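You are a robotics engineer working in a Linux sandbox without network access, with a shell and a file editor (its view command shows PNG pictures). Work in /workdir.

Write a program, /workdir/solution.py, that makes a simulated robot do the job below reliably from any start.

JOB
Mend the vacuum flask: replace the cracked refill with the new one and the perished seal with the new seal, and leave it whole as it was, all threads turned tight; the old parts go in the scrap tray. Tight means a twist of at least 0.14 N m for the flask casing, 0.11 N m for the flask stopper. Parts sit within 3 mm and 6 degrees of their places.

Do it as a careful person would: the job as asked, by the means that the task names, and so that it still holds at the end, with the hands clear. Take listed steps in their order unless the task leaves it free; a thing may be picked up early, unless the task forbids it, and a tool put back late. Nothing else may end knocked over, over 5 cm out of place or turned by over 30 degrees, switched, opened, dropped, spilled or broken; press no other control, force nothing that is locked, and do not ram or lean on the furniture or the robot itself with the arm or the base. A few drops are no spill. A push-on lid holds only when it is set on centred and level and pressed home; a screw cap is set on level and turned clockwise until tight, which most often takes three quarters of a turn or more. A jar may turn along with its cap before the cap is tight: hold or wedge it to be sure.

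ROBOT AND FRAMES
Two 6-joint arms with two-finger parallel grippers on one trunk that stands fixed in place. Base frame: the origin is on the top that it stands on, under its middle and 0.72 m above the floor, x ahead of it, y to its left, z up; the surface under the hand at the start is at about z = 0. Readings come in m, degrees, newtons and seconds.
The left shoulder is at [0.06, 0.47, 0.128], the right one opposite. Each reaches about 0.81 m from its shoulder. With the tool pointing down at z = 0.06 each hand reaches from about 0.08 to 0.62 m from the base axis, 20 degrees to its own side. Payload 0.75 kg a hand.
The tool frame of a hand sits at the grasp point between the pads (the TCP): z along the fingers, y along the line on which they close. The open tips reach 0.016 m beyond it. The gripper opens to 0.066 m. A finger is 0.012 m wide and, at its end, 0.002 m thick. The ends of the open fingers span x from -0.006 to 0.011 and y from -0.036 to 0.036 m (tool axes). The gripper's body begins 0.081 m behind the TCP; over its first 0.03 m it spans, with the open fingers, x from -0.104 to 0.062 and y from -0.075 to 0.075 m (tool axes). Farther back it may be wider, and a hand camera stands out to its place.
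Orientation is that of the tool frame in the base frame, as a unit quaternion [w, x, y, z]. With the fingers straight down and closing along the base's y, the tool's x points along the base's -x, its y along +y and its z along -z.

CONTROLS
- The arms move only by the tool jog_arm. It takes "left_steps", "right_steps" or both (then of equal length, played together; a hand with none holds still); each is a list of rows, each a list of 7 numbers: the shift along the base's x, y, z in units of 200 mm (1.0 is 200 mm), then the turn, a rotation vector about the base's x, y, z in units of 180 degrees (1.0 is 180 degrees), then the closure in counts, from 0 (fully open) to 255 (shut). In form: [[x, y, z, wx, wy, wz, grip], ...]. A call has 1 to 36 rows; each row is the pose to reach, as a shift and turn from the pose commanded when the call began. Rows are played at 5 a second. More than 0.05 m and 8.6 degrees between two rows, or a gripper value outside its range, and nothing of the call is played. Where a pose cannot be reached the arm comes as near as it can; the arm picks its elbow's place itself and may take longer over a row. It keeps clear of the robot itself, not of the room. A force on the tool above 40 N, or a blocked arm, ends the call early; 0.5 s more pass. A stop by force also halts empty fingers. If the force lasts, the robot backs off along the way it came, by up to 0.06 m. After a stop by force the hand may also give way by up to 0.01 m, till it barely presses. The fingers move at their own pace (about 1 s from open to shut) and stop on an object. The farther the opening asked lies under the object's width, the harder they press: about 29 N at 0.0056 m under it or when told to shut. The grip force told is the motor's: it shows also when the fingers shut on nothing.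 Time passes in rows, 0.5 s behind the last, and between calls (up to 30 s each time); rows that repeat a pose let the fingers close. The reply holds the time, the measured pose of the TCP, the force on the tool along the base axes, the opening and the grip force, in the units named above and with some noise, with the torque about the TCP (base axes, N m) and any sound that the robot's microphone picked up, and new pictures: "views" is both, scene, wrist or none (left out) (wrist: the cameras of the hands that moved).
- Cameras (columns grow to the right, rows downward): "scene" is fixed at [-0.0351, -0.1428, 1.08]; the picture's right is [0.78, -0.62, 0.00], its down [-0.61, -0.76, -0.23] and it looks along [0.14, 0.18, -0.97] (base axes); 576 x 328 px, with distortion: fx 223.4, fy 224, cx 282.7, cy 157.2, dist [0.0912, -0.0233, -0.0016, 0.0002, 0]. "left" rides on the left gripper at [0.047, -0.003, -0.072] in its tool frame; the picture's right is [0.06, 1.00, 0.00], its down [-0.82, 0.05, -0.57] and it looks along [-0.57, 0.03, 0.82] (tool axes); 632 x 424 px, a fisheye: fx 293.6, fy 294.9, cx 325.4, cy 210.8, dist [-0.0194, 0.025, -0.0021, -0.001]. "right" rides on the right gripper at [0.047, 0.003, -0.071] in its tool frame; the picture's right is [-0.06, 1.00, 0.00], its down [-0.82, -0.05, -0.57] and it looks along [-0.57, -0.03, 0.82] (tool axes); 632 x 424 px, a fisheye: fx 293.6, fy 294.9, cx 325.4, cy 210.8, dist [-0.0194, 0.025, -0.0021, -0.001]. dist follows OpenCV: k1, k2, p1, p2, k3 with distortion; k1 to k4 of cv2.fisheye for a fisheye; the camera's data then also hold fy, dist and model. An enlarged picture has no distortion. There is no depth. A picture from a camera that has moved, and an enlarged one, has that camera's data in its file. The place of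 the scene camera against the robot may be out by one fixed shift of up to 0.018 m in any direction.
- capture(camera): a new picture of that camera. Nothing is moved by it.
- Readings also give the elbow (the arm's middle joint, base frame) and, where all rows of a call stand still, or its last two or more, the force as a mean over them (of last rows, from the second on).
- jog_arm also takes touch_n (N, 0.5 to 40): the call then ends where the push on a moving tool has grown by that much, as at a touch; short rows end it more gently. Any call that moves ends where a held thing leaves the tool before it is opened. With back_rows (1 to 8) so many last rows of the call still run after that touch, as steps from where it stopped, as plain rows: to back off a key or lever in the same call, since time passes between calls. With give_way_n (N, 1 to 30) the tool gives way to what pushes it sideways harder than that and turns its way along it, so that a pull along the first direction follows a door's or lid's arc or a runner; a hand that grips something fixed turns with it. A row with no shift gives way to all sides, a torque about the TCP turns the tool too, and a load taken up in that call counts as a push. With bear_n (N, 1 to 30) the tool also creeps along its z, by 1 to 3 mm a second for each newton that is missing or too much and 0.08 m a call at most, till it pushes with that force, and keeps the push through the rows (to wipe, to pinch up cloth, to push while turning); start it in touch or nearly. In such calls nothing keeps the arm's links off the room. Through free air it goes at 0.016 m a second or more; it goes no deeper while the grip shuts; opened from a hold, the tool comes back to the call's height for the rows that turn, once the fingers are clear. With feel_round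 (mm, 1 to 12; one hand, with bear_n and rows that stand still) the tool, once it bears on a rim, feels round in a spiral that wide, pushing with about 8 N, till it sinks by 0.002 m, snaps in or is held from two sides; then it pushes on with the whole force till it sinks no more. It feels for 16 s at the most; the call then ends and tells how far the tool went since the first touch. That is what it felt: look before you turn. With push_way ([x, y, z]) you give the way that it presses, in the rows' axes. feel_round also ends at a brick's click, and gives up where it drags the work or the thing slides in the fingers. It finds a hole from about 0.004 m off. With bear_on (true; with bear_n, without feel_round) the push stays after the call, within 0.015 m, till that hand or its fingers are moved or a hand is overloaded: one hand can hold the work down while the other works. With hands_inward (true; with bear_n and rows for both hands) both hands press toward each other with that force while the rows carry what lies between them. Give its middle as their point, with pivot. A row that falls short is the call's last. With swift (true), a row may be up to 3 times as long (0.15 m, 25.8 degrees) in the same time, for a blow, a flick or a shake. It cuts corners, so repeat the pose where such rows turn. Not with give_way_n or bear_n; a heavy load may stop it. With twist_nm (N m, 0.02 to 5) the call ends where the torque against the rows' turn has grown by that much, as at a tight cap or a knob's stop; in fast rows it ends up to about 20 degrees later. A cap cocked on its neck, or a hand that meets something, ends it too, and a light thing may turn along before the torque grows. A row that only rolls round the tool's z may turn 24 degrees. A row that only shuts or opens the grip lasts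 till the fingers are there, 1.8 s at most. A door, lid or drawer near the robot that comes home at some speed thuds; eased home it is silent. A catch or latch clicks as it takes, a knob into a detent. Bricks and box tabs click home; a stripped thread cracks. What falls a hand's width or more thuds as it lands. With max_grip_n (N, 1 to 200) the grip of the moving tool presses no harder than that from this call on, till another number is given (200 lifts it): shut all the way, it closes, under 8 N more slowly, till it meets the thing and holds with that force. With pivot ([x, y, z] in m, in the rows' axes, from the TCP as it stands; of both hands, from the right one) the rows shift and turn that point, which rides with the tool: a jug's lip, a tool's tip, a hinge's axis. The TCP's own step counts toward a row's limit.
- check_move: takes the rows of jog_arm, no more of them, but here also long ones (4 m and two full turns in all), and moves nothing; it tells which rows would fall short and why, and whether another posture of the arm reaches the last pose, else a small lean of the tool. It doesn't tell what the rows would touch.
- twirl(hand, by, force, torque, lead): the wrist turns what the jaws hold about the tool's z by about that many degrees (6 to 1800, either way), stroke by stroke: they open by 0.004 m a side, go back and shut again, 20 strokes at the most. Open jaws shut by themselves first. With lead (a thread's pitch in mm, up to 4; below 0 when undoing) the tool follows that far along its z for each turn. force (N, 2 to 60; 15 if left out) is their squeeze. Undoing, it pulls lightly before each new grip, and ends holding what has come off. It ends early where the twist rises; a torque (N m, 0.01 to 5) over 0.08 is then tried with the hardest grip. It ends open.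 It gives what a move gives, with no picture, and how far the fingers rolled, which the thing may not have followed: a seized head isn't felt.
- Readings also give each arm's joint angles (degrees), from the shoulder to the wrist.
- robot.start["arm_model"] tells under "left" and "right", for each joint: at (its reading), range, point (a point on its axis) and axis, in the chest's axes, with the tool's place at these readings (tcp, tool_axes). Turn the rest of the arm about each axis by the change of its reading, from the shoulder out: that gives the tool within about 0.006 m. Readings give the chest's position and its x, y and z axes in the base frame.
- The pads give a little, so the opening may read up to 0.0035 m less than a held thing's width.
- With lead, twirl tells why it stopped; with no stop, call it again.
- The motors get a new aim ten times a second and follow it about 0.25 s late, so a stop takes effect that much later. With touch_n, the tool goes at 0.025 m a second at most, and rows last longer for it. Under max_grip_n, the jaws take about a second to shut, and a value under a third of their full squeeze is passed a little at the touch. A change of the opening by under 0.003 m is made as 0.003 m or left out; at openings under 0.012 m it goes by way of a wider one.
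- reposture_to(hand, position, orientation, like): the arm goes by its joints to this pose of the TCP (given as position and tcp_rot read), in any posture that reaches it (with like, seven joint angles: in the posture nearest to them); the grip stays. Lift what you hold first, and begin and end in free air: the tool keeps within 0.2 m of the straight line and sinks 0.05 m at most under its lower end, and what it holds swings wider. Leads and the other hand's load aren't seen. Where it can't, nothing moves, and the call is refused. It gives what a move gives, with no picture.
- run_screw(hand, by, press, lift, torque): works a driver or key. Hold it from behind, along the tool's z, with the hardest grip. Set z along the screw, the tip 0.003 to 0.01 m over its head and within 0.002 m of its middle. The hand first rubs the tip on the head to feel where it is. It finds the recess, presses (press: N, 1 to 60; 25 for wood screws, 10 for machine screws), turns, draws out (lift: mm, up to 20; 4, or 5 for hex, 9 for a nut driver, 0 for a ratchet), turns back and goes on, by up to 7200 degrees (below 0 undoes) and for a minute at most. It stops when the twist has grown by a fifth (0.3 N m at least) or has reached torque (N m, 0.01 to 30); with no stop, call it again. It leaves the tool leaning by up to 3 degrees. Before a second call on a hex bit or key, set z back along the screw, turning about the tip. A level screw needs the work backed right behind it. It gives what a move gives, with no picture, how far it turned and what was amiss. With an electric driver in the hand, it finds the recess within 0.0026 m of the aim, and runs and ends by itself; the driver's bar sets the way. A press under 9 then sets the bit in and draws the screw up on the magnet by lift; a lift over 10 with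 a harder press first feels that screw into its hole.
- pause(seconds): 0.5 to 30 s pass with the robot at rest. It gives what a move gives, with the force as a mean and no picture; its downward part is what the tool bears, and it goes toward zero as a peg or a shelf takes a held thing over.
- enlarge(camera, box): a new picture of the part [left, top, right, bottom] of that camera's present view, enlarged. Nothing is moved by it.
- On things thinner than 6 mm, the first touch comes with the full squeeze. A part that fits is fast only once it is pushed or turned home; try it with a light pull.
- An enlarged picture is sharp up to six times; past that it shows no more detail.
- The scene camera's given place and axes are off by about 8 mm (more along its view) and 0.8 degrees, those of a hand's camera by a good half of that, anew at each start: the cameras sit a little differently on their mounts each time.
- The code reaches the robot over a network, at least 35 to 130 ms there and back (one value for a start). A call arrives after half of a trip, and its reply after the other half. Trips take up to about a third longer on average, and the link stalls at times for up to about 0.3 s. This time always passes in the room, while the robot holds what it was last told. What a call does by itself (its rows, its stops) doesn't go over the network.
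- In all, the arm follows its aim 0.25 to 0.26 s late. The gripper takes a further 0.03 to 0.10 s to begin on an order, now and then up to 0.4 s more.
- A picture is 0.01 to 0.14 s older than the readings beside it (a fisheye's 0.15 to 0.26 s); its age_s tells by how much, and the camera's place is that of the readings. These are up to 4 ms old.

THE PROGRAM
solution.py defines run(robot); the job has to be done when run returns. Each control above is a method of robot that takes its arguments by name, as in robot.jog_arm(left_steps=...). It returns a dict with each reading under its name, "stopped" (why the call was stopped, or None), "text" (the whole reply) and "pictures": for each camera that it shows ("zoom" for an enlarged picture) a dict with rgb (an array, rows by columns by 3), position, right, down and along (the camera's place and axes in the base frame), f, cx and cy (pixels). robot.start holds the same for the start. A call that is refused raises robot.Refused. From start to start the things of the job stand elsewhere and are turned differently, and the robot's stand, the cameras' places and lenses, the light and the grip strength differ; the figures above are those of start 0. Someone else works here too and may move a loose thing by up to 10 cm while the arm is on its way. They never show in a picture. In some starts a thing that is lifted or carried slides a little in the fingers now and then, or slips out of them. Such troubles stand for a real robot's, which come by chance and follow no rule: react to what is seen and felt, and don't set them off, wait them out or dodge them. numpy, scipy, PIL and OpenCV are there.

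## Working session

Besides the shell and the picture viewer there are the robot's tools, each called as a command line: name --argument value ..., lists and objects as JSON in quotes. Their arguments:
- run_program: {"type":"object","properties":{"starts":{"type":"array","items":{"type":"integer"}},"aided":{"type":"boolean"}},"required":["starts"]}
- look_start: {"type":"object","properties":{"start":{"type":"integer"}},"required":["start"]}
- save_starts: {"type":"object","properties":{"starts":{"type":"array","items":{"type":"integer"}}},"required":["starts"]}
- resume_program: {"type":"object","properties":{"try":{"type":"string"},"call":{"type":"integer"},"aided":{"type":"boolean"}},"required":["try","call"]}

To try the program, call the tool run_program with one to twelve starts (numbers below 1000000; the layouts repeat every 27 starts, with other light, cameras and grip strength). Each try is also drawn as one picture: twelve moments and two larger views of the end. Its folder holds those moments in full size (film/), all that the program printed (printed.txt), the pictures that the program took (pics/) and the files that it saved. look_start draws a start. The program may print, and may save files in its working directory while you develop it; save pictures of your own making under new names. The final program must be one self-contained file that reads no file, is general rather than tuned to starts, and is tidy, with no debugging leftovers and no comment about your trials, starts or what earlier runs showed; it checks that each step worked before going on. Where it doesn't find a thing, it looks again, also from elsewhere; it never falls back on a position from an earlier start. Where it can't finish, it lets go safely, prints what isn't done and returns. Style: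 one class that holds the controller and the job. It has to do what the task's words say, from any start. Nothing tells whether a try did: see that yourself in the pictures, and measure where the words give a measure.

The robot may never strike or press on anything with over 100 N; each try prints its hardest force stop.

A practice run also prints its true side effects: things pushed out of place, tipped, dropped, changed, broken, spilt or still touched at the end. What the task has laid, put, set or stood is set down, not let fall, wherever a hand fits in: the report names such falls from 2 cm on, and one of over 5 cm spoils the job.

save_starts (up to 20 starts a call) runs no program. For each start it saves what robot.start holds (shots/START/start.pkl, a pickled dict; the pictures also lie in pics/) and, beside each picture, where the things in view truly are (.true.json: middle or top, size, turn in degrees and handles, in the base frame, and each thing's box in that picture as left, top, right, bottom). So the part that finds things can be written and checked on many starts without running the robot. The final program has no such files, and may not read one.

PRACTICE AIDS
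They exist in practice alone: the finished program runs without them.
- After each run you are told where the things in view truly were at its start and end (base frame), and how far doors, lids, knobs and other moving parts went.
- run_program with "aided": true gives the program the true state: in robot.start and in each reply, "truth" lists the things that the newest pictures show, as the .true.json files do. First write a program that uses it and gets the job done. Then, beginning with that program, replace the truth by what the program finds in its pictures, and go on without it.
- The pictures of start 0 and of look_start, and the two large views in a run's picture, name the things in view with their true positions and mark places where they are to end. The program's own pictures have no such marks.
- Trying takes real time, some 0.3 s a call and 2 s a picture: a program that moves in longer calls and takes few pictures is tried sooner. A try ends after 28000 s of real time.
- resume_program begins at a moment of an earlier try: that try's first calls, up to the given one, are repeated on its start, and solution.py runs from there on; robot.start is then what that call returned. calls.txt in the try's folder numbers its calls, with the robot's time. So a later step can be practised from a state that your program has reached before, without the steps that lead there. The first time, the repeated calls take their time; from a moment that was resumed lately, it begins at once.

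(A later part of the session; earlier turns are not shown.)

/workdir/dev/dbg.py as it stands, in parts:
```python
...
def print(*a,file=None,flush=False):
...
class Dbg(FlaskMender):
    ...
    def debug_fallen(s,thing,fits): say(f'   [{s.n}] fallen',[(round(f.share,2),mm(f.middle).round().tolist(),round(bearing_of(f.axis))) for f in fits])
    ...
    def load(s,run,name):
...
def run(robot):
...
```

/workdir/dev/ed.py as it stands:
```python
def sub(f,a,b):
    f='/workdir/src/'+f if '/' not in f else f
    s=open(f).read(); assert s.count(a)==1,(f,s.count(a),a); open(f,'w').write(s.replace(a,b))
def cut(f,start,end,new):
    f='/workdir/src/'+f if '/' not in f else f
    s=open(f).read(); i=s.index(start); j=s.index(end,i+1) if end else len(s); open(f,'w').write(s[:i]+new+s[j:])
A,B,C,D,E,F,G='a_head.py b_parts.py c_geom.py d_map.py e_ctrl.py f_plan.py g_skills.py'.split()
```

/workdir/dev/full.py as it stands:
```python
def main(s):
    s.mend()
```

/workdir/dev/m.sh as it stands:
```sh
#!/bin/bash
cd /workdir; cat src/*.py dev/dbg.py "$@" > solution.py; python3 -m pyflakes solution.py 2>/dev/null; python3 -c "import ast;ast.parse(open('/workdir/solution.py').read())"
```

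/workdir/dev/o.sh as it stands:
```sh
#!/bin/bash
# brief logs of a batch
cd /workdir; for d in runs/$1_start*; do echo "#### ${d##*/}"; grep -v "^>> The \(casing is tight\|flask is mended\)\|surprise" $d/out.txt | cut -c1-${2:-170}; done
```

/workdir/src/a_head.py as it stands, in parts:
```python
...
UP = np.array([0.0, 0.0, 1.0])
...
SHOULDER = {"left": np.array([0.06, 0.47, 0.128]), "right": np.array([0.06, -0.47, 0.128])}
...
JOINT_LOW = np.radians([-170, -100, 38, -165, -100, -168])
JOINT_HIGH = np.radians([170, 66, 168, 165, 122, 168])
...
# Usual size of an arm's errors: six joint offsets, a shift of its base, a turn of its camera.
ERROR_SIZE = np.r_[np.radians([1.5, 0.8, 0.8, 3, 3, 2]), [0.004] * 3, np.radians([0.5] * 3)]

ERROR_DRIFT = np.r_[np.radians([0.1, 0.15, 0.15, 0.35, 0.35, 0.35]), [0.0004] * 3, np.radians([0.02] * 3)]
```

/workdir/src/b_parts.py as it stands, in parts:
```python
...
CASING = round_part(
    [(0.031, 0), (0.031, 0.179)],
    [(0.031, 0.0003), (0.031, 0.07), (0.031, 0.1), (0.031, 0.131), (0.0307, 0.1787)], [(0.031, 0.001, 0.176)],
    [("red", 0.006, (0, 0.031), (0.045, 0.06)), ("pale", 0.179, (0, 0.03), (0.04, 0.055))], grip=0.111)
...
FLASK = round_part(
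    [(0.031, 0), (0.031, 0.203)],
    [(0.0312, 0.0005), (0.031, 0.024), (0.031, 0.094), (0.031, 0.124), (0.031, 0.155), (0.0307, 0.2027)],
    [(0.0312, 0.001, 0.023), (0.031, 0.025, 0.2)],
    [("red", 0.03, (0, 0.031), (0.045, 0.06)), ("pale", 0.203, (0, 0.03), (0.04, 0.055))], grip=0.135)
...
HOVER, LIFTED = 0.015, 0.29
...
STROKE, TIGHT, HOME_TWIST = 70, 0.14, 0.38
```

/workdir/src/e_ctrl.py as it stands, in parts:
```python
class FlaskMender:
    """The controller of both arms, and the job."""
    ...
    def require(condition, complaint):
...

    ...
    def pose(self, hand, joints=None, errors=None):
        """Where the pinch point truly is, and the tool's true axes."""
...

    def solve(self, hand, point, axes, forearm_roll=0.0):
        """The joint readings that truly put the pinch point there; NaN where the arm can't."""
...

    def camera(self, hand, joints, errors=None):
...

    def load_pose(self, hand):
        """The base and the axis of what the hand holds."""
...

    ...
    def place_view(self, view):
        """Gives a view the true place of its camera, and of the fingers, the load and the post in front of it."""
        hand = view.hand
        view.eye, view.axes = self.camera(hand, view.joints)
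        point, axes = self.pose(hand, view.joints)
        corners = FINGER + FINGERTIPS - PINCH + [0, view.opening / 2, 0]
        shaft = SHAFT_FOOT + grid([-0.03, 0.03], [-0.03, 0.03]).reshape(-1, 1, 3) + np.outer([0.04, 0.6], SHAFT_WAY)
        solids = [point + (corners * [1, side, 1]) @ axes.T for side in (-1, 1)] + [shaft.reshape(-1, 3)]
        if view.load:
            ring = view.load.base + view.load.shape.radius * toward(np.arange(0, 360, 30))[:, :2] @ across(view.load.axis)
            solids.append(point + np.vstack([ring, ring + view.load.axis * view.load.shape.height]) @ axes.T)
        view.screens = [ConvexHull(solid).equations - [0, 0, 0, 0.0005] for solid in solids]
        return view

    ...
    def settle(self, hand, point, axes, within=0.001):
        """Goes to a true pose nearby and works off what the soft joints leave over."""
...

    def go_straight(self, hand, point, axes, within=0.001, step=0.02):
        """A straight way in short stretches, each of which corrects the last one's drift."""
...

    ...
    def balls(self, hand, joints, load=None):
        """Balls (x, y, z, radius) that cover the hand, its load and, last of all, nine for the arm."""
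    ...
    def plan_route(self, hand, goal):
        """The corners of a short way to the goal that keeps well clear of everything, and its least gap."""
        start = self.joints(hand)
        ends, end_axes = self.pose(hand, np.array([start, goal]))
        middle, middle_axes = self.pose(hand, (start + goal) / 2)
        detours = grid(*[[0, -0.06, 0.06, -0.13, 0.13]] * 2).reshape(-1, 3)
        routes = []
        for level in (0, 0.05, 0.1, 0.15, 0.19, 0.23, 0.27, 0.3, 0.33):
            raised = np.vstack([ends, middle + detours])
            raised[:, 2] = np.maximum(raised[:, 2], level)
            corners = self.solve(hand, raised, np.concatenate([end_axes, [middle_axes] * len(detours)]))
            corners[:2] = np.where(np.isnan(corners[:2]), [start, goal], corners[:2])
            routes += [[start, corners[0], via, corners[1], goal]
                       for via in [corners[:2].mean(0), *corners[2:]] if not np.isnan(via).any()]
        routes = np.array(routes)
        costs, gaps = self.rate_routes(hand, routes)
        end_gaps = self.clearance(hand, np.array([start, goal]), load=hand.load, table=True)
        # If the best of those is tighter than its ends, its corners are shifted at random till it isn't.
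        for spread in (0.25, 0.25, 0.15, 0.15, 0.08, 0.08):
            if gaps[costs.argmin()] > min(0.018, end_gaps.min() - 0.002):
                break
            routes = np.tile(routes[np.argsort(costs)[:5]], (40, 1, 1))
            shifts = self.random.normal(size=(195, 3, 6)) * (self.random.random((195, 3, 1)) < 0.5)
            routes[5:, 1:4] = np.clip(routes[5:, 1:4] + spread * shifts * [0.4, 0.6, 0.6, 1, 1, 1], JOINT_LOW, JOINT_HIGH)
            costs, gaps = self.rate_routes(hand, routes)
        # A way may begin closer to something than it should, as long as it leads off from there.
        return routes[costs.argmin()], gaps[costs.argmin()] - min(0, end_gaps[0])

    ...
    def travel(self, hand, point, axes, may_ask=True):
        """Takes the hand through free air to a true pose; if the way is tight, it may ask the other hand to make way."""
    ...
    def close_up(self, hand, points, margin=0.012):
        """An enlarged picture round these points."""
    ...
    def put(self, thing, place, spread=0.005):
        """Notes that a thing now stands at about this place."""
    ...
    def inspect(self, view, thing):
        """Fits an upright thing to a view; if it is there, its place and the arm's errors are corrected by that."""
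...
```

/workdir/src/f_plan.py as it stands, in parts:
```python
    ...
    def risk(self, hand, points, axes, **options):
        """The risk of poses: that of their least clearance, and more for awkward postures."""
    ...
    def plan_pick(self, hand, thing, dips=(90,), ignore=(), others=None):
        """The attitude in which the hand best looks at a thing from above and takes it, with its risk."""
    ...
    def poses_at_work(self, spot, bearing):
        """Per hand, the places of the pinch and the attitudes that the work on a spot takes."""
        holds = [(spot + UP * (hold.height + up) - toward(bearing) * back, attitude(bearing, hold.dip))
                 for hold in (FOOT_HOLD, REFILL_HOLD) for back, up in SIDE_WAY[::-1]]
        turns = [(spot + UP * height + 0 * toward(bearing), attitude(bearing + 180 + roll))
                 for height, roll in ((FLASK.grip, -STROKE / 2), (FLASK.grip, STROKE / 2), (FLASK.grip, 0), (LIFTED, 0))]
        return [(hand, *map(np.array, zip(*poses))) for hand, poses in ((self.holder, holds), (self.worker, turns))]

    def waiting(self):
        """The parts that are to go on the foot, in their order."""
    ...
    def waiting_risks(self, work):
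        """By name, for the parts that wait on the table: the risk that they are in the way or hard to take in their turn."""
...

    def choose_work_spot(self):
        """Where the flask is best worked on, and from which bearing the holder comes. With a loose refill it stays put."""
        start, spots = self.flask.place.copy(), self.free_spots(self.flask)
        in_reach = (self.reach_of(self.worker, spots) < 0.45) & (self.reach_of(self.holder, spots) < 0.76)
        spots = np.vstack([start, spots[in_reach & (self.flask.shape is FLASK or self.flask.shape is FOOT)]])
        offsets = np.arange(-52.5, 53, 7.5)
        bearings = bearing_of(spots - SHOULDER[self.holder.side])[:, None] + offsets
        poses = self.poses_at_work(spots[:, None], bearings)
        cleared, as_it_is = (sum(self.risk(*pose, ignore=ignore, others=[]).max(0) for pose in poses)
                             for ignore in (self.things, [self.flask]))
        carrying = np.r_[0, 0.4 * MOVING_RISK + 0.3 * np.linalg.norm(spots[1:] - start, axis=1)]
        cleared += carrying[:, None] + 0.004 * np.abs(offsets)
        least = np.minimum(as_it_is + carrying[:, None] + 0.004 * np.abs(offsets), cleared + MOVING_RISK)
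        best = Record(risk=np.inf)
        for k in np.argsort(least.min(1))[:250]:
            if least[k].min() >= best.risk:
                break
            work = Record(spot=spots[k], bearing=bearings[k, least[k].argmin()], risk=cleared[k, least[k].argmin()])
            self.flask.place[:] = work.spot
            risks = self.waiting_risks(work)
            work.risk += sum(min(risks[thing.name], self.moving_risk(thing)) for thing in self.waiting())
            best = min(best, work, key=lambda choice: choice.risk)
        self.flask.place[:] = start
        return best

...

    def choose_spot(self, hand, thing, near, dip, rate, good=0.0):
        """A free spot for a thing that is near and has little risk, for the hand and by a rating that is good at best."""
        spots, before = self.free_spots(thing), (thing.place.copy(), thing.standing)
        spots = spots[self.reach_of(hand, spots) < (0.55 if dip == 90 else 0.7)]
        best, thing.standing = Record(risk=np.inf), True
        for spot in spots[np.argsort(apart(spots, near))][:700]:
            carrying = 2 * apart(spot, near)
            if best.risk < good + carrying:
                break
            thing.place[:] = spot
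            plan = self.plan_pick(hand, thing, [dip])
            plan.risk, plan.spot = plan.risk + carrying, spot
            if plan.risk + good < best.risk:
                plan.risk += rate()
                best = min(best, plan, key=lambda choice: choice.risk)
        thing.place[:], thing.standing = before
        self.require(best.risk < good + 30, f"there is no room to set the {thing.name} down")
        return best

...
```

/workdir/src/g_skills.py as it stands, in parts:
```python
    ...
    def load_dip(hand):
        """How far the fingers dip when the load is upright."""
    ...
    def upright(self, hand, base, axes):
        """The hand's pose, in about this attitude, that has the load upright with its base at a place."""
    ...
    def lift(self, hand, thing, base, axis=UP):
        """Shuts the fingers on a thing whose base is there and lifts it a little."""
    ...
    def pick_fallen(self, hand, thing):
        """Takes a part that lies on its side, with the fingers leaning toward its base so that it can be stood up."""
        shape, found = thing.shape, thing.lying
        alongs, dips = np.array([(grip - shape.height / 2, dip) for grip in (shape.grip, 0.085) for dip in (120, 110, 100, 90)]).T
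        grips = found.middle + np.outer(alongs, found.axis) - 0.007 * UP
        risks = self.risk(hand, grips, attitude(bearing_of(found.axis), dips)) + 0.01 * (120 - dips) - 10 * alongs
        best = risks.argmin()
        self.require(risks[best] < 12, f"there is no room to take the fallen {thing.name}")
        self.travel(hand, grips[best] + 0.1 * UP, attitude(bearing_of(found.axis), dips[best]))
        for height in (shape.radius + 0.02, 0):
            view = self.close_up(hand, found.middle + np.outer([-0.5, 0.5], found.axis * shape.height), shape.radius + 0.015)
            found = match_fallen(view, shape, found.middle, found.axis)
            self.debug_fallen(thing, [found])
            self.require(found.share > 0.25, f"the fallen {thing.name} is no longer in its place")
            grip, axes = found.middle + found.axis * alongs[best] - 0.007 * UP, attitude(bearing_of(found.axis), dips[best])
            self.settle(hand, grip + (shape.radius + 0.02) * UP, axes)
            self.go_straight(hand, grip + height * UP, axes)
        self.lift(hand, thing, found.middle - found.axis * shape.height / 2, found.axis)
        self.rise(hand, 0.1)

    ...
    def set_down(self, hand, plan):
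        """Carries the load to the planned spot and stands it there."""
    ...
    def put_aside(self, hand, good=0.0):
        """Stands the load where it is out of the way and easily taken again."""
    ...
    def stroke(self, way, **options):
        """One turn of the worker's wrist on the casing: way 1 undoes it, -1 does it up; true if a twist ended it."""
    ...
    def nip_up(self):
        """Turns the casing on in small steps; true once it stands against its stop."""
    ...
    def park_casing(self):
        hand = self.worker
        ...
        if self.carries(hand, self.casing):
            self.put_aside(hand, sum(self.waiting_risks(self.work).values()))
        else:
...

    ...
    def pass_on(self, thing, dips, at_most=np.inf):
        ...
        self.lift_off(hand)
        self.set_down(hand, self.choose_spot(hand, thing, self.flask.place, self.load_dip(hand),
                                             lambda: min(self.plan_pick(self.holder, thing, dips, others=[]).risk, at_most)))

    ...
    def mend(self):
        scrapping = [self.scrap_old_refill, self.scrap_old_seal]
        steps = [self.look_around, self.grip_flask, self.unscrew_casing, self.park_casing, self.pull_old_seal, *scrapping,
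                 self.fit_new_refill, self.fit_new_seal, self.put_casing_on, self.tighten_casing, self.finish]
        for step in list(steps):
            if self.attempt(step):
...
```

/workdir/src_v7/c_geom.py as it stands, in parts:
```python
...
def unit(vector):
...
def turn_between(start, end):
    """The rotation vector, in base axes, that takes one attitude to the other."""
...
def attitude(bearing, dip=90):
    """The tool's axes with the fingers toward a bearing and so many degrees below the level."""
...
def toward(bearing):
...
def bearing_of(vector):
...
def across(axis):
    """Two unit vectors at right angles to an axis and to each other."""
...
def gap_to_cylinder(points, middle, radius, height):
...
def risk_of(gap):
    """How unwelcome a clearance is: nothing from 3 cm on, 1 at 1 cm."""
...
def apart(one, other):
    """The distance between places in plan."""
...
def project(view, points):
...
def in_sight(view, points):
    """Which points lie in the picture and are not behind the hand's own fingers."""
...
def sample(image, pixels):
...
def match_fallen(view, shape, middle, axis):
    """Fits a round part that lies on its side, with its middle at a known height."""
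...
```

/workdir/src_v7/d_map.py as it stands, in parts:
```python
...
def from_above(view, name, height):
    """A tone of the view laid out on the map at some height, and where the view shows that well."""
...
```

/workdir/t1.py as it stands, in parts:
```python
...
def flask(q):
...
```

```bash
cd /workdir; cat > dev/final.sh <<'EOF'
#!/bin/bash
cd /workdir
{ cat src/*.py | grep -v '^ *self\.debug_'; printf '\n\ndef run(robot):\n    FlaskMender(robot).mend()\n'; } > ${1:-solution.py}
python3 -c "import ast;ast.parse(open('${1:-solution.py}').read())"; python3 -m pyflakes ${1:-solution.py} 2>/dev/null; python3 -m pycodestyle --max-line-length=120 ${1:-solution.py} 2>/dev/null
EOF
chmod +x dev/final.sh; dev/final.sh /tmp/f.py; wc -l /tmp/f.py; awk 'length>120{print FILENAME":"FNR": "length}' src/*.py | wc -l;  awk 'length>120{print FILENAME":"FNR": "$0}' src/*.py; python3 -m pyflakes --version
```

```text
1931 /tmp/f.py
30
src/b_parts.py:43: BODY = [(0.031, 0), (0.031, 0.024), (0.0265, 0.0245), (0.0265, 0.036), (0.0235, 0.0365), (0.0235, 0.128), (0.0145, 0.143)]
src/b_parts.py:54:     [(0.029, 0.0002), (0.0306, 0.024), (0.0261, 0.0357), (0.0245, 0.036)], [(0.0311, 0.003, 0.022), (0.0269, 0.025, 0.034)],
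src/d_map.py:30:     return np.median(np.vstack([sample(view.rgb, project(view, points[None]))[0, in_sight(view, points)] for view in views]), 0)
src/e_ctrl.py:93:             ring = view.load.base + view.load.shape.radius * toward(np.arange(0, 360, 30))[:, :2] @ across(view.load.axis)
src/e_ctrl.py:111:             rows = [[*((p - tcp) / 0.2).tolist(), *(turn_between(axes, a) / np.pi).tolist(), hand.closure] for p, a in part]
src/e_ctrl.py:138:             if np.linalg.norm((point - now) * [1, 1, 0.6]) < within and np.linalg.norm(turn_between(now_axes, axes)) < 6 * within + 0.003:
src/e_ctrl.py:202:         for start, end, shares in ((wrist, elbow, [0.15, 0.3, 0.45, 0.6, 0.8]), (elbow, SHOULDER[hand.side], [0, 0.2, 0.4, 0.6])):
src/e_ctrl.py:231:                 gaps[..., part] = np.minimum(gaps[..., part], gap_to_cylinder(middles[..., part, :], shoulder, radius, height))
src/e_ctrl.py:280:             routes[5:, 1:4] = np.clip(routes[5:, 1:4] + spread * shifts * [0.4, 0.6, 0.6, 1, 1, 1], JOINT_LOW, JOINT_HIGH)
src/e_ctrl.py:297:         """Takes the hand through free air to a true pose; if the way is tight, it may ask the other hand to make way."""
src/e_ctrl.py:314:         """Takes the arm through postures: in rows, but by its joints where the wrist is straight, as rows can't do that."""
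src/e_ctrl.py:412:         count = sum(self.inspect(view, thing) for view in sorted(good, key=lambda view: unit(view.eye - thing.place)[2]))
src/e_ctrl.py:479:             seen, blocked = from_above(view, "table", 0.0)[1], apart(rays, self.flask.place).min(0) < FLASK.radius + 0.015
src/e_ctrl.py:528:         """Looks at the lower end of a held part to learn how it sits in the fingers; true if it is about as expected."""
src/e_ctrl.py:554:         wall = base + CASING.radius * toward(bearing_of(view.eye - base) + np.arange(-30, 31, 3))[:, None] + np.outer(heights, UP)
src/f_plan.py:45:                  for height, roll in ((FLASK.grip, -STROKE / 2), (FLASK.grip, STROKE / 2), (FLASK.grip, 0), (LIFTED, 0))]
src/f_plan.py:53:         """By name, for the parts that wait on the table: the risk that they are in the way or hard to take in their turn."""
src/f_plan.py:59:                     (gap_to_cylinder(reserved[:, :3], thing.place, thing.shape.radius, thing.shape.height) - reserved[:, 3]).min())
src/f_plan.py:63:         """Where the flask is best worked on, and from which bearing the holder comes. With a loose refill it stays put."""
src/f_plan.py:91:         """A free spot for a thing that is near and has little risk, for the hand and by a rating that is good at best."""
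src/g_skills.py:102:         alongs, dips = np.array([(grip - shape.height / 2, dip) for grip in (shape.grip, 0.085) for dip in (120, 110, 100, 90)]).T
src/g_skills.py:109:             view = self.close_up(hand, found.middle + np.outer([-0.5, 0.5], found.axis * shape.height), shape.radius + 0.015)
src/g_skills.py:113:             grip, axes = found.middle + found.axis * alongs[best] - 0.007 * UP, attitude(bearing_of(found.axis), dips[best])
src/g_skills.py:126:             self.go_straight(hand, *self.upright(hand, self.flask.place + UP * (base[2] + short), self.pose(hand)[1]), 0.004)
src/g_skills.py:166:         self.set_down(hand, self.choose_spot(hand, hand.load.thing, self.load_pose(hand)[0] * [1, 1, 0], self.load_dip(hand),
src/g_skills.py:181:         """The worker takes a waiting part from straight above; one that stands or sits badly for that is moved first."""
src/g_skills.py:427:         """The worker stands its load where the holder can take it at one of these dips, or at so much risk elsewhere."""
src/g_skills.py:431:                                              lambda: min(self.plan_pick(self.holder, thing, dips, others=[]).risk, at_most)))
src/g_skills.py:535:         self.require(any(self.stroke(-1, twist_nm=0.2) and self.nip_up() for _ in range(20)), "the casing doesn't get tight")
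src/g_skills.py:625:         steps = [self.look_around, self.grip_flask, self.unscrew_casing, self.park_casing, self.pull_old_seal, *scrapping,
python3.13: No module named pyflakes
```

```bash
cd /workdir/dev; cat > p5.py <<'EOF'
from ed import *
sub(B,'''BODY = [(0.031, 0), (0.031, 0.024), (0.0265, 0.0245), (0.0265, 0.036), (0.0235, 0.0365), (0.0235, 0.128), (0.0145, 0.143)]''',
'''BODY = [(0.031, 0), (0.031, 0.024), (0.0265, 0.0245), (0.0265, 0.036), (0.0235, 0.0365), (0.0235, 0.128),
        (0.0145, 0.143)]''')
sub(B,'''(0.0245, 0.036)], [(0.0311, 0.003, 0.022), (0.0269, 0.025, 0.034)],
    [("light", 0.024, (0.04, 0.055), (0, 0.029))], grip=0.01)''','''(0.0245, 0.036)],
    [(0.0311, 0.003, 0.022), (0.0269, 0.025, 0.034)], [("light", 0.024, (0.04, 0.055), (0, 0.029))], grip=0.01)''')
sub(A,'''np.radians([0.5] * 3)]

ERROR_DRIFT''','''np.radians([0.5] * 3)]
# How much they change from one posture to the next.
ERROR_DRIFT''')
sub(D,'''    return np.median(np.vstack([sample(view.rgb, project(view, points[None]))[0, in_sight(view, points)] for view in views]), 0)''',
'''    colours = [sample(view.rgb, project(view, points[None]))[0, in_sight(view, points)] for view in views]
    return np.median(np.vstack(colours), 0)''')
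sub(E,'''        if view.load:
            ring = view.load.base + view.load.shape.radius * toward(np.arange(0, 360, 30))[:, :2] @ across(view.load.axis)
            solids.append(point + np.vstack([ring, ring + view.load.axis * view.load.shape.height]) @ axes.T)''',
'''        if load:
            ring = load.base + load.shape.radius * toward(np.arange(0, 360, 30))[:, :2] @ across(load.axis)
            solids.append(point + np.vstack([ring, ring + load.axis * load.shape.height]) @ axes.T)''')
sub(E,'''        hand = view.hand
        view.eye, view.axes = self.camera(hand, view.joints)''','''        hand, load = view.hand, view.load
        view.eye, view.axes = self.camera(hand, view.joints)''')
sub(E,'''            rows = [[*((p - tcp) / 0.2).tolist(), *(turn_between(axes, a) / np.pi).tolist(), hand.closure] for p, a in part]''',
'''            rows = [np.r_[(p - tcp) / 0.2, turn_between(axes, a) / np.pi].tolist() + [hand.closure] for p, a in part]''')
sub(E,'''            if np.linalg.norm((point - now) * [1, 1, 0.6]) < within and np.linalg.norm(turn_between(now_axes, axes)) < 6 * within + 0.003:
                return''','''            miss, askew = np.linalg.norm((point - now) * [1, 1, 0.6]), np.linalg.norm(turn_between(now_axes, axes))
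            if miss < within and askew < 6 * within + 0.003:
                return''')
sub(E,'''        for start, end, shares in ((wrist, elbow, [0.15, 0.3, 0.45, 0.6, 0.8]), (elbow, SHOULDER[hand.side], [0, 0.2, 0.4, 0.6])):''',
'''        for start, end, shares in ((wrist, elbow, [0.15, 0.3, 0.45, 0.6, 0.8]),
                                   (elbow, SHOULDER[hand.side], [0, 0.2, 0.4, 0.6])):''')
sub(E,'''                gaps[..., part] = np.minimum(gaps[..., part], gap_to_cylinder(middles[..., part, :], shoulder, radius, height))''',
'''                beside = gap_to_cylinder(middles[..., part, :], shoulder, radius, height)
                gaps[..., part] = np.minimum(gaps[..., part], beside)''')
sub(E,'''            shifts = self.random.normal(size=(195, 3, 6)) * (self.random.random((195, 3, 1)) < 0.5)
            routes[5:, 1:4] = np.clip(routes[5:, 1:4] + spread * shifts * [0.4, 0.6, 0.6, 1, 1, 1], JOINT_LOW, JOINT_HIGH)''',
'''            shifts = self.random.normal(size=(195, 3, 6)) * [0.4, 0.6, 0.6, 1, 1, 1] * spread
            shifts *= self.random.random((195, 3, 1)) < 0.5
            routes[5:, 1:4] = np.clip(routes[5:, 1:4] + shifts, JOINT_LOW, JOINT_HIGH)''')
sub(E,'''"""Takes the hand through free air to a true pose; if the way is tight, it may ask the other hand to make way."""''','''"""Takes the hand through free air to a true pose; where it is tight, it may ask the other to make way."""''')
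sub(E,'''"""Takes the arm through postures: in rows, but by its joints where the wrist is straight, as rows can't do that."""''','''"""Takes the arm through postures in rows, and by its joints where the wrist has to pass through straight."""''')
sub(E,'''        count = sum(self.inspect(view, thing) for view in sorted(good, key=lambda view: unit(view.eye - thing.place)[2]))''',
'''        good.sort(key=lambda view: unit(view.eye - thing.place)[2])
        count = sum(self.inspect(view, thing) for view in good)''')
sub(E,'''            seen, blocked = from_above(view, "table", 0.0)[1], apart(rays, self.flask.place).min(0) < FLASK.radius + 0.015''',
'''            seen = from_above(view, "table", 0.0)[1]
            blocked = apart(rays, self.flask.place).min(0) < FLASK.radius + 0.015''')
sub(E,'''"""Looks at the lower end of a held part to learn how it sits in the fingers; true if it is about as expected."""''','''"""Looks at the lower end of a held part to learn how it sits; true if that is about as expected."""''')
sub(E,'''        wall = base + CASING.radius * toward(bearing_of(view.eye - base) + np.arange(-30, 31, 3))[:, None] + np.outer(heights, UP)''',
'''        spokes = toward(bearing_of(view.eye - base) + np.arange(-30, 31, 3))
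        wall = base + CASING.radius * spokes[:, None] + np.outer(heights, UP)''')
sub(F,'''        turns = [(spot + UP * height + 0 * toward(bearing), attitude(bearing + 180 + roll))
                 for height, roll in ((FLASK.grip, -STROKE / 2), (FLASK.grip, STROKE / 2), (FLASK.grip, 0), (LIFTED, 0))]''',
'''        spot = np.broadcast_to(spot, holds[0][0].shape)
        turns = [(spot + UP * height, attitude(bearing + 180 + way * STROKE / 2))
                 for height, way in ((FLASK.grip, -1), (FLASK.grip, 1), (FLASK.grip, 0), (LIFTED, 0))]''')
cut(F,'        """By name, for the parts that wait','    def choose_work_spot(','''        """By name, for the parts that wait on the table: the risk that they are in the way or hard to take."""
        holder, worker = (self.balls(hand, self.solve(hand, points, axes))
                          for hand, points, axes in self.poses_at_work(work.spot, work.bearing))
        reserved, risks, gone = np.vstack([*holder, *worker]), {}, []
        for thing in self.waiting():
            if thing.standing:
                gaps = gap_to_cylinder(reserved[:, :3], thing.place, thing.shape.radius, thing.shape.height)
                plan = self.plan_pick(self.worker, thing, ignore=gone, others=holder[0])
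                risks[thing.name] = plan.risk + risk_of((gaps - reserved[:, 3]).min())
                gone.append(thing)
        return risks

''')
sub(F,'''"""Where the flask is best worked on, and from which bearing the holder comes. With a loose refill it stays put."""''','''"""Where to work on the flask, and from which bearing the holder comes. With a bare refill it stays put."""''')
sub(F,'''"""A free spot for a thing that is near and has little risk, for the hand and by a rating that is good at best."""''','''"""A free spot for a thing: near, and of little risk both for the hand and by a rating that is good at best."""''')
cut(G,'        alongs, dips = np.array([(grip - shape.height / 2','        self.lift(hand, thing, found.middle','''        dips = np.tile([120, 110, 100, 90], 2)
        alongs = np.repeat([shape.grip, 0.085], 4) - shape.height / 2
        grips = found.middle + np.outer(alongs, found.axis) - 0.007 * UP
        risks = self.risk(hand, grips, attitude(bearing_of(found.axis), dips)) + 0.01 * (120 - dips) - 10 * alongs
        best = risks.argmin()
        self.require(risks[best] < 12, f"there is no room to take the fallen {thing.name}")
        self.travel(hand, grips[best] + 0.1 * UP, attitude(bearing_of(found.axis), dips[best]))
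        for height in (shape.radius + 0.02, 0):
            ends = found.middle + np.outer([-0.5, 0.5], found.axis * shape.height)
            found = match_fallen(self.close_up(hand, ends, shape.radius + 0.015), shape, found.middle, found.axis)
            self.debug_fallen(thing, [found])
            self.require(found.share > 0.25, f"the fallen {thing.name} is no longer in its place")
            grip = found.middle + found.axis * alongs[best] - 0.007 * UP
            axes = attitude(bearing_of(found.axis), dips[best])
            self.settle(hand, grip + (shape.radius + 0.02) * UP, axes)
            self.go_straight(hand, grip + height * UP, axes)
''')
sub(G,'''            self.go_straight(hand, *self.upright(hand, self.flask.place + UP * (base[2] + short), self.pose(hand)[1]), 0.004)''',
'''            aim = self.flask.place + UP * (base[2] + short)
            self.go_straight(hand, *self.upright(hand, aim, self.pose(hand)[1]), 0.004)''')
sub(G,'''        self.set_down(hand, self.choose_spot(hand, hand.load.thing, self.load_pose(hand)[0] * [1, 1, 0], self.load_dip(hand),
                                             lambda: sum(self.waiting_risks(self.work).values()), good))''',
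'''        self.set_down(hand, self.choose_spot(hand, self.load_pose(hand)[0], self.hindrance, good))''')
sub(G,'''        self.set_down(hand, self.choose_spot(hand, thing, self.flask.place, self.load_dip(hand),
                                             lambda: min(self.plan_pick(self.holder, thing, dips, others=[]).risk, at_most)))''',
'''        self.set_down(hand, self.choose_spot(
            hand, self.flask.place, lambda: min(self.plan_pick(self.holder, thing, dips, others=[]).risk, at_most)))''')
sub(G,'self.put_aside(hand, sum(self.waiting_risks(self.work).values()))','self.put_aside(hand, self.hindrance())')
sub(F,'''    def choose_work_spot(''','''    def hindrance(self):
        return sum(self.waiting_risks(self.work).values())

    def choose_work_spot(''')
sub(F,'''    def choose_spot(self, hand, thing, near, dip, rate, good=0.0):
        """A free spot for a thing: near, and of little risk both for the hand and by a rating that is good at best."""
''','''    def choose_spot(self, hand, near, rate, good=0.0):
        """A free spot for the load: near, and of little risk for the hand and by a rating that is good at best."""
        thing, dip = hand.load.thing, self.load_dip(hand)
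''')
sub(G,'''"""The worker takes a waiting part from straight above; one that stands or sits badly for that is moved first."""''','''"""The worker takes a waiting part from straight above; one that stands or sits badly is moved first."""''')
sub(G,'''"""The worker stands its load where the holder can take it at one of these dips, or at so much risk elsewhere."""''','''"""The worker stands its load where the holder can take it at one of these dips, unless that costs more."""''')
sub(G,'''        self.require(any(self.stroke(-1, twist_nm=0.2) and self.nip_up() for _ in range(20)), "the casing doesn't get tight")''',
'''        tight = any(self.stroke(-1, twist_nm=0.2) and self.nip_up() for _ in range(20))
        self.require(tight, "the casing doesn't get tight")''')
sub(G,'''        steps = [self.look_around, self.grip_flask, self.unscrew_casing, self.park_casing, self.pull_old_seal, *scrapping,
                 self.fit_new_refill, self.fit_new_seal, self.put_casing_on, self.tighten_casing, self.finish]''',
'''        steps = [self.look_around, self.grip_flask, self.unscrew_casing, self.park_casing, self.pull_old_seal,
                 *scrapping, self.fit_new_refill, self.fit_new_seal, self.put_casing_on, self.tighten_casing,
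                 self.finish]''')
EOF
python3 p5.py; cd ..; awk 'length>120{print FILENAME":"FNR": "$0}' src/*.py; dev/m.sh dev/full.py; cat > dev/undef.py <<'EOF'
import ast,sys,builtins,symtable
src=open(sys.argv[1]).read(); t=ast.parse(src)
top=symtable.symtable(src,'f','exec'); G={s.get_name() for s in top.get_symbols() if s.is_assigned() or s.is_imported() or s.is_namespace()}
used=set()
def walk(tb):
    for s in tb.get_symbols():
        if s.is_global() and s.is_referenced():
            used.add(s.get_name())
            if s.get_name() not in G and not hasattr(builtins,s.get_name()): print('undefined',s.get_name(),'in',tb.get_name())
        if tb.get_type()=='function' and s.is_local() and not s.is_referenced() and s.get_name() not in('_','self','.0') and not any(s.get_name() in [x.get_name() for x in c.get_symbols() if x.is_free()] for c in tb.get_children()): print('unused local',s.get_name(),'in',tb.get_name())
    for c in tb.get_children(): walk(c)
walk(top); print('unused globals',G-used)
cls=[n for n in t.body if isinstance(n,ast.ClassDef)][0]
meths={n.name for n in cls.body if isinstance(n,ast.FunctionDef)}
attrs={n.attr for n in ast.walk(cls) if isinstance(n,ast.Attribute) and isinstance(n.value,ast.Name) and n.value.id=='self'}
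stored={n.attr for n in ast.walk(cls) if isinstance(n,ast.Attribute) and isinstance(n.ctx,ast.Store)}
print('unused methods',meths-attrs,'unknown attrs',attrs-meths-stored)
EOF
dev/final.sh /tmp/f.py; python3 dev/undef.py /tmp/f.py
```

```text
unused local colour in ring_seal
unused local points in usual_colour
unused local name in merged
unused local height in merged
unused local view in likeness
unused local seen in likeness
unused local sides in find_tray
unused local side in find_tray
unused local corners in place_view
unused local tcp in roll
unused local axes in roll
unused local ignore in room_at
unused local hand in take_stock
unused local bearing in poses_at_work
unused local view in has_on
unused globals {'run'}
unused methods {'mend', '__init__'} unknown attrs set()
```

run_program --starts '[411,415,416,417,420,421,422,423,424,425]' --aided true

```text
start 411: the program ran to its end; ended at 1075 s after 816 calls; force stops 0; side effects: vac seal old was dropped, not set down; picture: runs/065_start411/film.png
truly, at the start (base frame, m): flask foot middle [0.261, -0.201, 0.018], turned -80.0 degrees; new refill middle [0.036, -0.119, 0.073], turned 7.0 degrees; new seal middle [0.146, -0.128, 0.006], turned 79.0 degrees; flask casing middle [0.261, -0.201, 0.103], turned -80.0 degrees; flask cup middle [0.261, -0.201, 0.179], turned -80.0 degrees; scrap tray top [0.052, 0.253, 0.004], turned -110.0 degrees; leaflet middle [0.371, 0.253, 0.133], turned -105.0 degrees; mug middle [0.5, -0.32, 0.048], turned 110.0 degrees; carton of flask cups middle [0.49, -0.55, 0.045], turned -85.0 degrees
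truly, at the end (base frame, m): 
Looking for the perished seal.
The casing is tight at 0.53 N m.
The flask is mended.

start 415: the program ran to its end; ended at 927 s after 766 calls; force stops 0; side effects: none; picture: runs/065_start415/film.png
truly, at the start (base frame, m): flask foot middle [0.103, -0.04, 0.018], turned -86.0 degrees; new refill middle [0.2, -0.203, 0.073], turned -79.0 degrees; new seal middle [0.11, -0.149, 0.006], turned -33.0 degrees; flask casing middle [0.103, -0.04, 0.103], turned -86.0 degrees; flask cup middle [0.103, -0.04, 0.179], turned -86.0 degrees; scrap tray top [0.082, 0.187, 0.004], turned 0.0 degrees; leaflet middle [0.512, 0.258, 0.133], turned -86.0 degrees; scrap tray middle [0.082, 0.187, 0.015], turned 0.0 degrees; mug middle [0.55, -0.17, 0.048], turned 110.0 degrees
truly, at the end (base frame, m): flask foot middle [0.275, -0.099, 0.018], turned -112.0 degrees; new refill middle [0.276, -0.099, 0.085], turned -21.0 degrees; new seal middle [0.276, -0.099, 0.155], turned -6.0 degrees; flask casing middle [0.275, -0.099, 0.103], turned -115.0 degrees; flask cup middle [0.275, -0.099, 0.179], turned -115.0 degrees; cracked refill middle [0.069, 0.182, 0.028], turned -177.0 degrees; perished seal middle [0.128, 0.189, 0.01], turned 168.0 degrees; scrap tray top [0.082, 0.184, 0.004], turned -1.0 degrees; leaflet middle [0.512, 0.258, 0.133], turned -86.0 degrees; scrap tray middle [0.082, 0.184, 0.015], turned -1.0 degrees; carton of flask cups middle [0.54, -0.4, 0.045], turned -85.0 degrees
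The casing is tight at 0.47 N m.
The flask is mended.

start 416: the program ran to its end; ended at 1364 s after 1112 calls; force stops 0; side effects: none; picture: runs/065_start416/film.png
truly, at the start (base frame, m): flask foot middle [0.046, -0.279, 0.018], turned -87.0 degrees; new refill middle [0.039, -0.199, 0.073], turned 20.0 degrees; new seal middle [0.138, -0.166, 0.006], turned -5.0 degrees; flask casing middle [0.046, -0.279, 0.103], turned -87.0 degrees; flask cup middle [0.046, -0.279, 0.179], turned -87.0 degrees; scrap tray top [0.05, 0.226, 0.004], turned -67.0 degrees; leaflet middle [0.312, 0.273, 0.133], turned -86.0 degrees; carton of flask cups middle [0.49, -0.45, 0.045], turned -85.0 degrees; mug middle [0.5, -0.22, 0.048], turned 110.0 degrees
truly, at the end (base frame, m): flask foot middle [0.332, -0.145, 0.018], turned -137.0 degrees; new refill middle [0.333, -0.144, 0.085], turned 66.0 degrees; new seal middle [0.333, -0.144, 0.155], turned -47.0 degrees; flask casing middle [0.332, -0.145, 0.103], turned -120.0 degrees; flask cup middle [0.332, -0.145, 0.179], turned -120.0 degrees; cracked refill middle [0.067, 0.21, 0.027], turned 114.0 degrees; perished seal middle [0.04, 0.267, 0.01], turned 22.0 degrees; scrap tray top [0.05, 0.226, 0.004], turned -67.0 degrees; leaflet middle [0.312, 0.273, 0.133], turned -86.0 degrees; carton of flask cups middle [0.49, -0.45, 0.045], turned -85.0 degrees; scrap tray middle [0.05, 0.226, 0.015], turned -67.0 degrees; mug middle [0.5, -0.22, 0.048], turned 110.0 degrees
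Looking for the flask.
The casing is tight at 0.45 N m.
The flask is mended.

start 417: the program ran to its end; ended at 1045 s after 813 calls; force stops 0; side effects: none; picture: runs/065_start417/film.png
truly, at the start (base frame, m): flask foot middle [0.184, 0.002, 0.018], turned -108.0 degrees; new refill middle [0.042, -0.175, 0.073], turned 62.0 degrees; new seal middle [0.091, 0.046, 0.006], turned -54.0 degrees; flask casing middle [0.184, 0.002, 0.103], turned -108.0 degrees; flask cup middle [0.184, 0.002, 0.179], turned -108.0 degrees; scrap tray top [0.095, 0.198, 0.004], turned -91.0 degrees; leaflet middle [0.375, 0.255, 0.133], turned -94.0 degrees; carton of flask cups middle [0.54, -0.5, 0.045], turned -85.0 degrees; scrap tray middle [0.095, 0.198, 0.015], turned -91.0 degrees; mug middle [0.55, -0.27, 0.048], turned 110.0 degrees
truly, at the end (base frame, m): flask foot middle [0.191, -0.11, 0.018], turned -112.0 degrees; new refill middle [0.191, -0.109, 0.085], turned 71.0 degrees; new seal middle [0.191, -0.109, 0.155], turned 40.0 degrees; flask casing middle [0.191, -0.11, 0.103], turned -100.0 degrees; flask cup middle [0.191, -0.11, 0.179], turned -100.0 degrees; cracked refill middle [0.096, 0.236, 0.027], turned 91.0 degrees; perished seal middle [0.101, 0.166, 0.01], turned 165.0 degrees; scrap tray top [0.094, 0.199, 0.004], turned -91.0 degrees; leaflet middle [0.375, 0.255, 0.133], turned -94.0 degrees; scrap tray middle [0.094, 0.199, 0.015], turned -91.0 degrees; carton of flask cups middle [0.54, -0.5, 0.045], turned -85.0 degrees
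The casing is tight at 0.48 N m.
The flask is mended.

start 420: the program ran to its end; ended at 922 s after 736 calls; force stops 0; side effects: none; picture: runs/065_start420/film.png
truly, at the start (base frame, m): flask foot middle [0.122, 0.013, 0.018], turned -50.0 degrees; new refill middle [0.24, -0.399, 0.073], turned -93.0 degrees; new seal middle [0.002, -0.289, 0.006], turned -177.0 degrees; flask casing middle [0.122, 0.013, 0.103], turned -50.0 degrees; flask cup middle [0.122, 0.013, 0.179], turned -50.0 degrees; scrap tray top [0.078, 0.221, 0.004], turned -92.0 degrees; mug middle [0.55, -0.37, 0.048], turned 110.0 degrees; carton of flask cups middle [0.54, -0.6, 0.045], turned -85.0 degrees; leaflet middle [0.454, 0.192, 0.133], turned -82.0 degrees; scrap tray middle [0.078, 0.221, 0.015], turned -92.0 degrees
truly, at the end (base frame, m): flask foot middle [0.192, -0.083, 0.018], turned -65.0 degrees; new refill middle [0.192, -0.083, 0.085], turned -14.0 degrees; new seal middle [0.192, -0.083, 0.155], turned -176.0 degrees; flask casing middle [0.192, -0.083, 0.103], turned -27.0 degrees; flask cup middle [0.192, -0.083, 0.179], turned -27.0 degrees; cracked refill middle [0.081, 0.241, 0.028], turned 92.0 degrees; perished seal middle [0.08, 0.185, 0.01], turned 73.0 degrees; scrap tray top [0.078, 0.221, 0.004], turned -92.0 degrees; leaflet middle [0.454, 0.192, 0.133], turned -82.0 degrees; scrap tray middle [0.078, 0.221, 0.015], turned -92.0 degrees
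The casing is tight at 0.40 N m.
The flask is mended.

start 421: the program ran to its end; ended at 998 s after 770 calls; force stops 0; side effects: none; picture: runs/065_start421/film.png
truly, at the start (base frame, m): flask foot middle [0.167, 0.01, 0.018], turned -32.0 degrees; new refill middle [0.149, -0.287, 0.073], turned 69.0 degrees; new seal middle [0.011, -0.101, 0.006], turned 132.0 degrees; flask casing middle [0.167, 0.01, 0.103], turned -32.0 degrees; flask cup middle [0.167, 0.01, 0.179], turned -32.0 degrees; scrap tray top [0.14, 0.177, 0.004], turned -99.0 degrees; leaflet middle [0.396, 0.365, 0.133], turned -86.0 degrees; scrap tray middle [0.14, 0.177, 0.015], turned -99.0 degrees; carton of flask cups middle [0.54, -0.5, 0.045], turned -85.0 degrees; mug middle [0.55, -0.27, 0.048], turned 110.0 degrees
truly, at the end (base frame, m): flask foot middle [0.191, -0.125, 0.018], turned -42.0 degrees; new refill middle [0.19, -0.125, 0.085], turned 108.0 degrees; new seal middle [0.19, -0.125, 0.155], turned 98.0 degrees; flask casing middle [0.191, -0.125, 0.103], turned -2.0 degrees; flask cup middle [0.191, -0.125, 0.179], turned -2.0 degrees; cracked refill middle [0.148, 0.204, 0.028], turned -98.0 degrees; perished seal middle [0.138, 0.144, 0.01], turned -151.0 degrees; scrap tray top [0.14, 0.179, 0.004], turned -99.0 degrees; leaflet middle [0.396, 0.365, 0.133], turned -86.0 degrees; scrap tray middle [0.14, 0.179, 0.015], turned -99.0 degrees; carton of flask cups middle [0.54, -0.5, 0.045], turned -85.0 degrees
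The casing is tight at 0.56 N m.
The flask is mended.

start 422: the program ran to its end; ended at 962 s after 775 calls; force stops 0; side effects: none; picture: runs/065_start422/film.png
truly, at the start (base frame, m): flask foot middle [0.053, -0.114, 0.018], turned -67.0 degrees; new refill middle [0.018, -0.256, 0.073], turned 46.0 degrees; new seal middle [0.31, -0.213, 0.006], turned -158.0 degrees; flask casing middle [0.053, -0.114, 0.103], turned -67.0 degrees; flask cup middle [0.053, -0.114, 0.179], turned -67.0 degrees; scrap tray top [0.12, 0.199, 0.004], turned -121.0 degrees; mug middle [0.55, -0.27, 0.048], turned 110.0 degrees; leaflet middle [0.443, 0.186, 0.133], turned -98.0 degrees; carton of flask cups middle [0.54, -0.5, 0.045], turned -85.0 degrees
truly, at the end (base frame, m): flask foot middle [0.189, -0.126, 0.018], turned -88.0 degrees; new refill middle [0.189, -0.126, 0.085], turned 46.0 degrees; new seal middle [0.189, -0.126, 0.155], turned -54.0 degrees; flask casing middle [0.189, -0.126, 0.103], turned -49.0 degrees; flask cup middle [0.189, -0.126, 0.179], turned -49.0 degrees; cracked refill middle [0.142, 0.233, 0.028], turned -120.0 degrees; perished seal middle [0.106, 0.171, 0.01], turned -144.0 degrees; scrap tray top [0.12, 0.199, 0.004], turned -121.0 degrees; leaflet middle [0.443, 0.186, 0.133], turned -98.0 degrees; scrap tray middle [0.12, 0.199, 0.015], turned -121.0 degrees; carton of flask cups middle [0.54, -0.5, 0.045], turned -85.0 degrees
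The casing is tight at 0.66 N m.
The flask is mended.

start 423: the program ran to its end; ended at 1058 s after 847 calls; force stops 0; side effects: none; picture: runs/065_start423/film.png
truly, at the start (base frame, m): flask foot middle [0.024, 0.216, 0.018], turned 137.0 degrees; new refill middle [0.132, 0.21, 0.073], turned 118.0 degrees; new seal middle [0.19, 0.381, 0.006], turned -68.0 degrees; flask casing middle [0.024, 0.216, 0.103], turned 137.0 degrees; flask cup middle [0.024, 0.216, 0.179], turned 137.0 degrees; scrap tray top [0.114, -0.222, 0.004], turned 101.0 degrees; scrap tray middle [0.114, -0.222, 0.015], turned 101.0 degrees
truly, at the end (base frame, m): flask foot middle [0.211, 0.103, 0.018], turned 168.0 degrees; new refill middle [0.211, 0.103, 0.085], turned 93.0 degrees; new seal middle [0.211, 0.103, 0.155], turned -102.0 degrees; flask casing middle [0.211, 0.103, 0.103], turned -155.0 degrees; flask cup middle [0.211, 0.103, 0.179], turned -155.0 degrees; cracked refill middle [0.117, -0.235, 0.028], turned -79.0 degrees; perished seal middle [0.108, -0.18, 0.01], turned 18.0 degrees; scrap tray top [0.115, -0.221, 0.004], turned 101.0 degrees; scrap tray middle [0.115, -0.221, 0.015], turned 101.0 degrees
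The casing is tight at 0.47 N m.
The flask is mended.

start 424: the program ran to its end; ended at 1077 s after 873 calls; force stops 0; side effects: none; picture: runs/065_start424/film.png
truly, at the start (base frame, m): flask foot middle [0.118, -0.031, 0.018], turned -107.0 degrees; new refill middle [0.212, -0.064, 0.073], turned 64.0 degrees; new seal middle [0.059, -0.116, 0.006], turned -112.0 degrees; flask casing middle [0.118, -0.031, 0.103], turned -107.0 degrees; flask cup middle [0.118, -0.031, 0.179], turned -107.0 degrees; scrap tray top [0.076, 0.212, 0.004], turned -87.0 degrees; leaflet middle [0.435, 0.118, 0.133], turned -80.0 degrees; carton of flask cups middle [0.54, -0.5, 0.045], turned -85.0 degrees; scrap tray middle [0.076, 0.212, 0.015], turned -87.0 degrees; mug middle [0.55, -0.27, 0.048], turned 110.0 degrees
truly, at the end (base frame, m): flask foot middle [0.247, -0.186, 0.018], turned -141.0 degrees; new refill middle [0.247, -0.186, 0.085], turned 86.0 degrees; new seal middle [0.247, -0.186, 0.155], turned 176.0 degrees; flask casing middle [0.247, -0.186, 0.103], turned -91.0 degrees; flask cup middle [0.247, -0.186, 0.179], turned -91.0 degrees; cracked refill middle [0.085, 0.189, 0.028], turned -87.0 degrees; perished seal middle [0.082, 0.25, 0.01], turned -168.0 degrees; scrap tray top [0.077, 0.211, 0.004], turned -87.0 degrees; scrap tray middle [0.077, 0.211, 0.015], turned -87.0 degrees; leaflet middle [0.435, 0.118, 0.133], turned -80.0 degrees
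The casing is tight at 0.57 N m.
The flask is mended.

start 425: the program ran to its end; ended at 967 s after 761 calls; force stops 0; side effects: none; picture: runs/065_start425/film.png
truly, at the start (base frame, m): flask foot middle [0.1, 0.137, 0.018], turned 79.0 degrees; new refill middle [0.016, 0.228, 0.073], turned -55.0 degrees; new seal middle [0.208, 0.229, 0.006], turned 34.0 degrees; flask casing middle [0.1, 0.137, 0.103], turned 79.0 degrees; flask cup middle [0.1, 0.137, 0.179], turned 79.0 degrees; scrap tray top [0.019, -0.228, 0.004], turned 51.0 degrees
truly, at the end (base frame, m): flask foot middle [0.101, 0.142, 0.018], turned 73.0 degrees; new refill middle [0.101, 0.142, 0.085], turned -32.0 degrees; new seal middle [0.101, 0.142, 0.155], turned 34.0 degrees; flask casing middle [0.101, 0.142, 0.103], turned 101.0 degrees; flask cup middle [0.101, 0.142, 0.179], turned 101.0 degrees; cracked refill middle [0.024, -0.23, 0.028], turned -128.0 degrees; perished seal middle [-0.01, -0.268, 0.01], turned -21.0 degrees; scrap tray top [0.017, -0.232, 0.004], turned 51.0 degrees; scrap tray middle [0.017, -0.232, 0.015], turned 51.0 degrees
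scrap_old_seal: the perished seal is not in the tray
The casing is tight at 0.52 N m.
The flask is mended.
```

```bash
cd /workdir; dev/o.sh 065 190 | grep -v "stage new refill\|^| look\|travel ended off"; for r in 411 416 425; do tail -1 runs/065_start$r/out.txt; done; cat runs/065_start411/printed.txt
```

```text
#### 065_start411
   [265] route right gap 2 to [ 175.  -245.   132.6]
   ~~ [392] perished seal moved [0.319, -0.292, 0.006] [0.249, -0.295, 0.006] tilt 0
   [393] fit r OLD_SEAL 0.00 off [0.6 0.4 0.3] tilt [-0.  -0.1]
   [393] fit r OLD_SEAL 0.00 off [ 1.3 -1.1 -0. ] tilt [-0.2 -0.1]
>> Looking for the perished seal.
   [404] route right gap 3 to [ 243.4 -308.    42. ]
   [407] route right gap 0 to [ 253.6 -285.9   42. ]
   !! [479] jog_arm ['heard: thud, thud']
   [487] route right gap 2 to [ 250.1 -201.2   65.9]
   [488] route right gap 2 to [ 250.1 -201.2   65.9]
   [740] middle 0.38 off [-2.3  3.3] base z 31.6 tilt [ 1.9 -3.6] hand [ 2.7  0.3 -0.5]
#### 065_start415
#### 065_start416
   !! [341] REFUSED reposture_to it found no way there; nothing moved
   !! [342] REFUSED reposture_to it found no way there; nothing moved
   !! [343] REFUSED reposture_to it found no way there; nothing moved
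   !! [344] REFUSED reposture_to it found no way there; nothing moved
   !! [345] REFUSED reposture_to it found no way there; nothing moved
   !! [346] REFUSED reposture_to it found no way there; nothing moved
   ~~ [433] flask foot moved [0.331, -0.139, 0.018] [0.382, -0.126, 0.018] tilt 0
   [435] fit r FOOT 0.02 off [1.  1.4 0.3] tilt [-0.1 -0.2]
   [435] fit r FOOT 0.04 off [ 0.1  7.9 -0.3] tilt [-0.5 -0.2]
>> Looking for the flask.
#### 065_start417
   ~~ [409] cracked refill moved [0.101, 0.214, 0.028] [0.1, 0.229, 0.028] tilt 90
#### 065_start420
#### 065_start421
#### 065_start422
#### 065_start423
   !! [368] REFUSED reposture_to it found no way there; nothing moved
   !! [369] REFUSED reposture_to it found no way there; nothing moved
   !! [370] REFUSED reposture_to it found no way there; nothing moved
   !! [371] REFUSED reposture_to it found no way there; nothing moved
   !! [372] REFUSED reposture_to it found no way there; nothing moved
   !! [373] REFUSED reposture_to it found no way there; nothing moved
   !! [569] jog_arm ["left hand out of reach, approached as far as the arm can: row 1 (row 1: the arm would meet the robot's body; s"]
   !! [570] jog_arm ["left hand out of reach, approached as far as the arm can: row 1 (row 1: the arm would meet the robot's body; s"]
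   !! [571] jog_arm ["left hand out of reach, approached as far as the arm can: row 1 (row 1: the arm would meet the robot's body; s"]
   !! [572] jog_arm ["left hand out of reach, approached as far as the arm can: row 1 (row 1: the arm would meet the robot's body; s"]
   !! [573] jog_arm ["left hand out of reach, approached as far as the arm can: row 1 (row 1: the arm would meet the robot's body; s"]
   !! [574] jog_arm ["left hand out of reach, approached as far as the arm can: row 1 (row 1: the arm would meet the robot's body; s"]
#### 065_start424
#### 065_start425
   !! [298] REFUSED reposture_to it found no way there; nothing moved
   !! [299] REFUSED reposture_to it found no way there; nothing moved
   !! [300] REFUSED reposture_to it found no way there; nothing moved
   !! [301] REFUSED reposture_to it found no way there; nothing moved
   !! [302] REFUSED reposture_to it found no way there; nothing moved
   !! [303] REFUSED reposture_to it found no way there; nothing moved
>> scrap_old_seal: the perished seal is not in the tray
   [425] at lay_in_tray < scrap_old_seal
| look_around 40, grip_flask 110, unscrew_casing 256, park_casing 287, pull_old_seal 352, scrap_old_refi 390, scrap_old_seal 487, fit_new_refill 564, fit_new_seal 625, put_casing_on 692, tighten_casing 781, finish 816 | calls 816 t 1075.4
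| look_around 40, grip_flask 93, unscrew_casing 240, park_casing 273, pull_old_seal 333, scrap_old_refi 377, scrap_old_seal 432, fit_new_refill 570, fit_new_seal 643, put_casing_on 718, tighten_casing 1077, finish 1112 | calls 1112 t 1364.2
| look_around 40, grip_flask 63, unscrew_casing 192, park_casing 223, pull_old_seal 290, scrap_old_refi 336, scrap_old_seal 458, fit_new_refill 535, fit_new_seal 594, put_casing_on 647, tighten_casing 730, finish 761 | calls 761 t 967.3
Looking for the perished seal.
The casing is tight at 0.53 N m.
The flask is mended.
```

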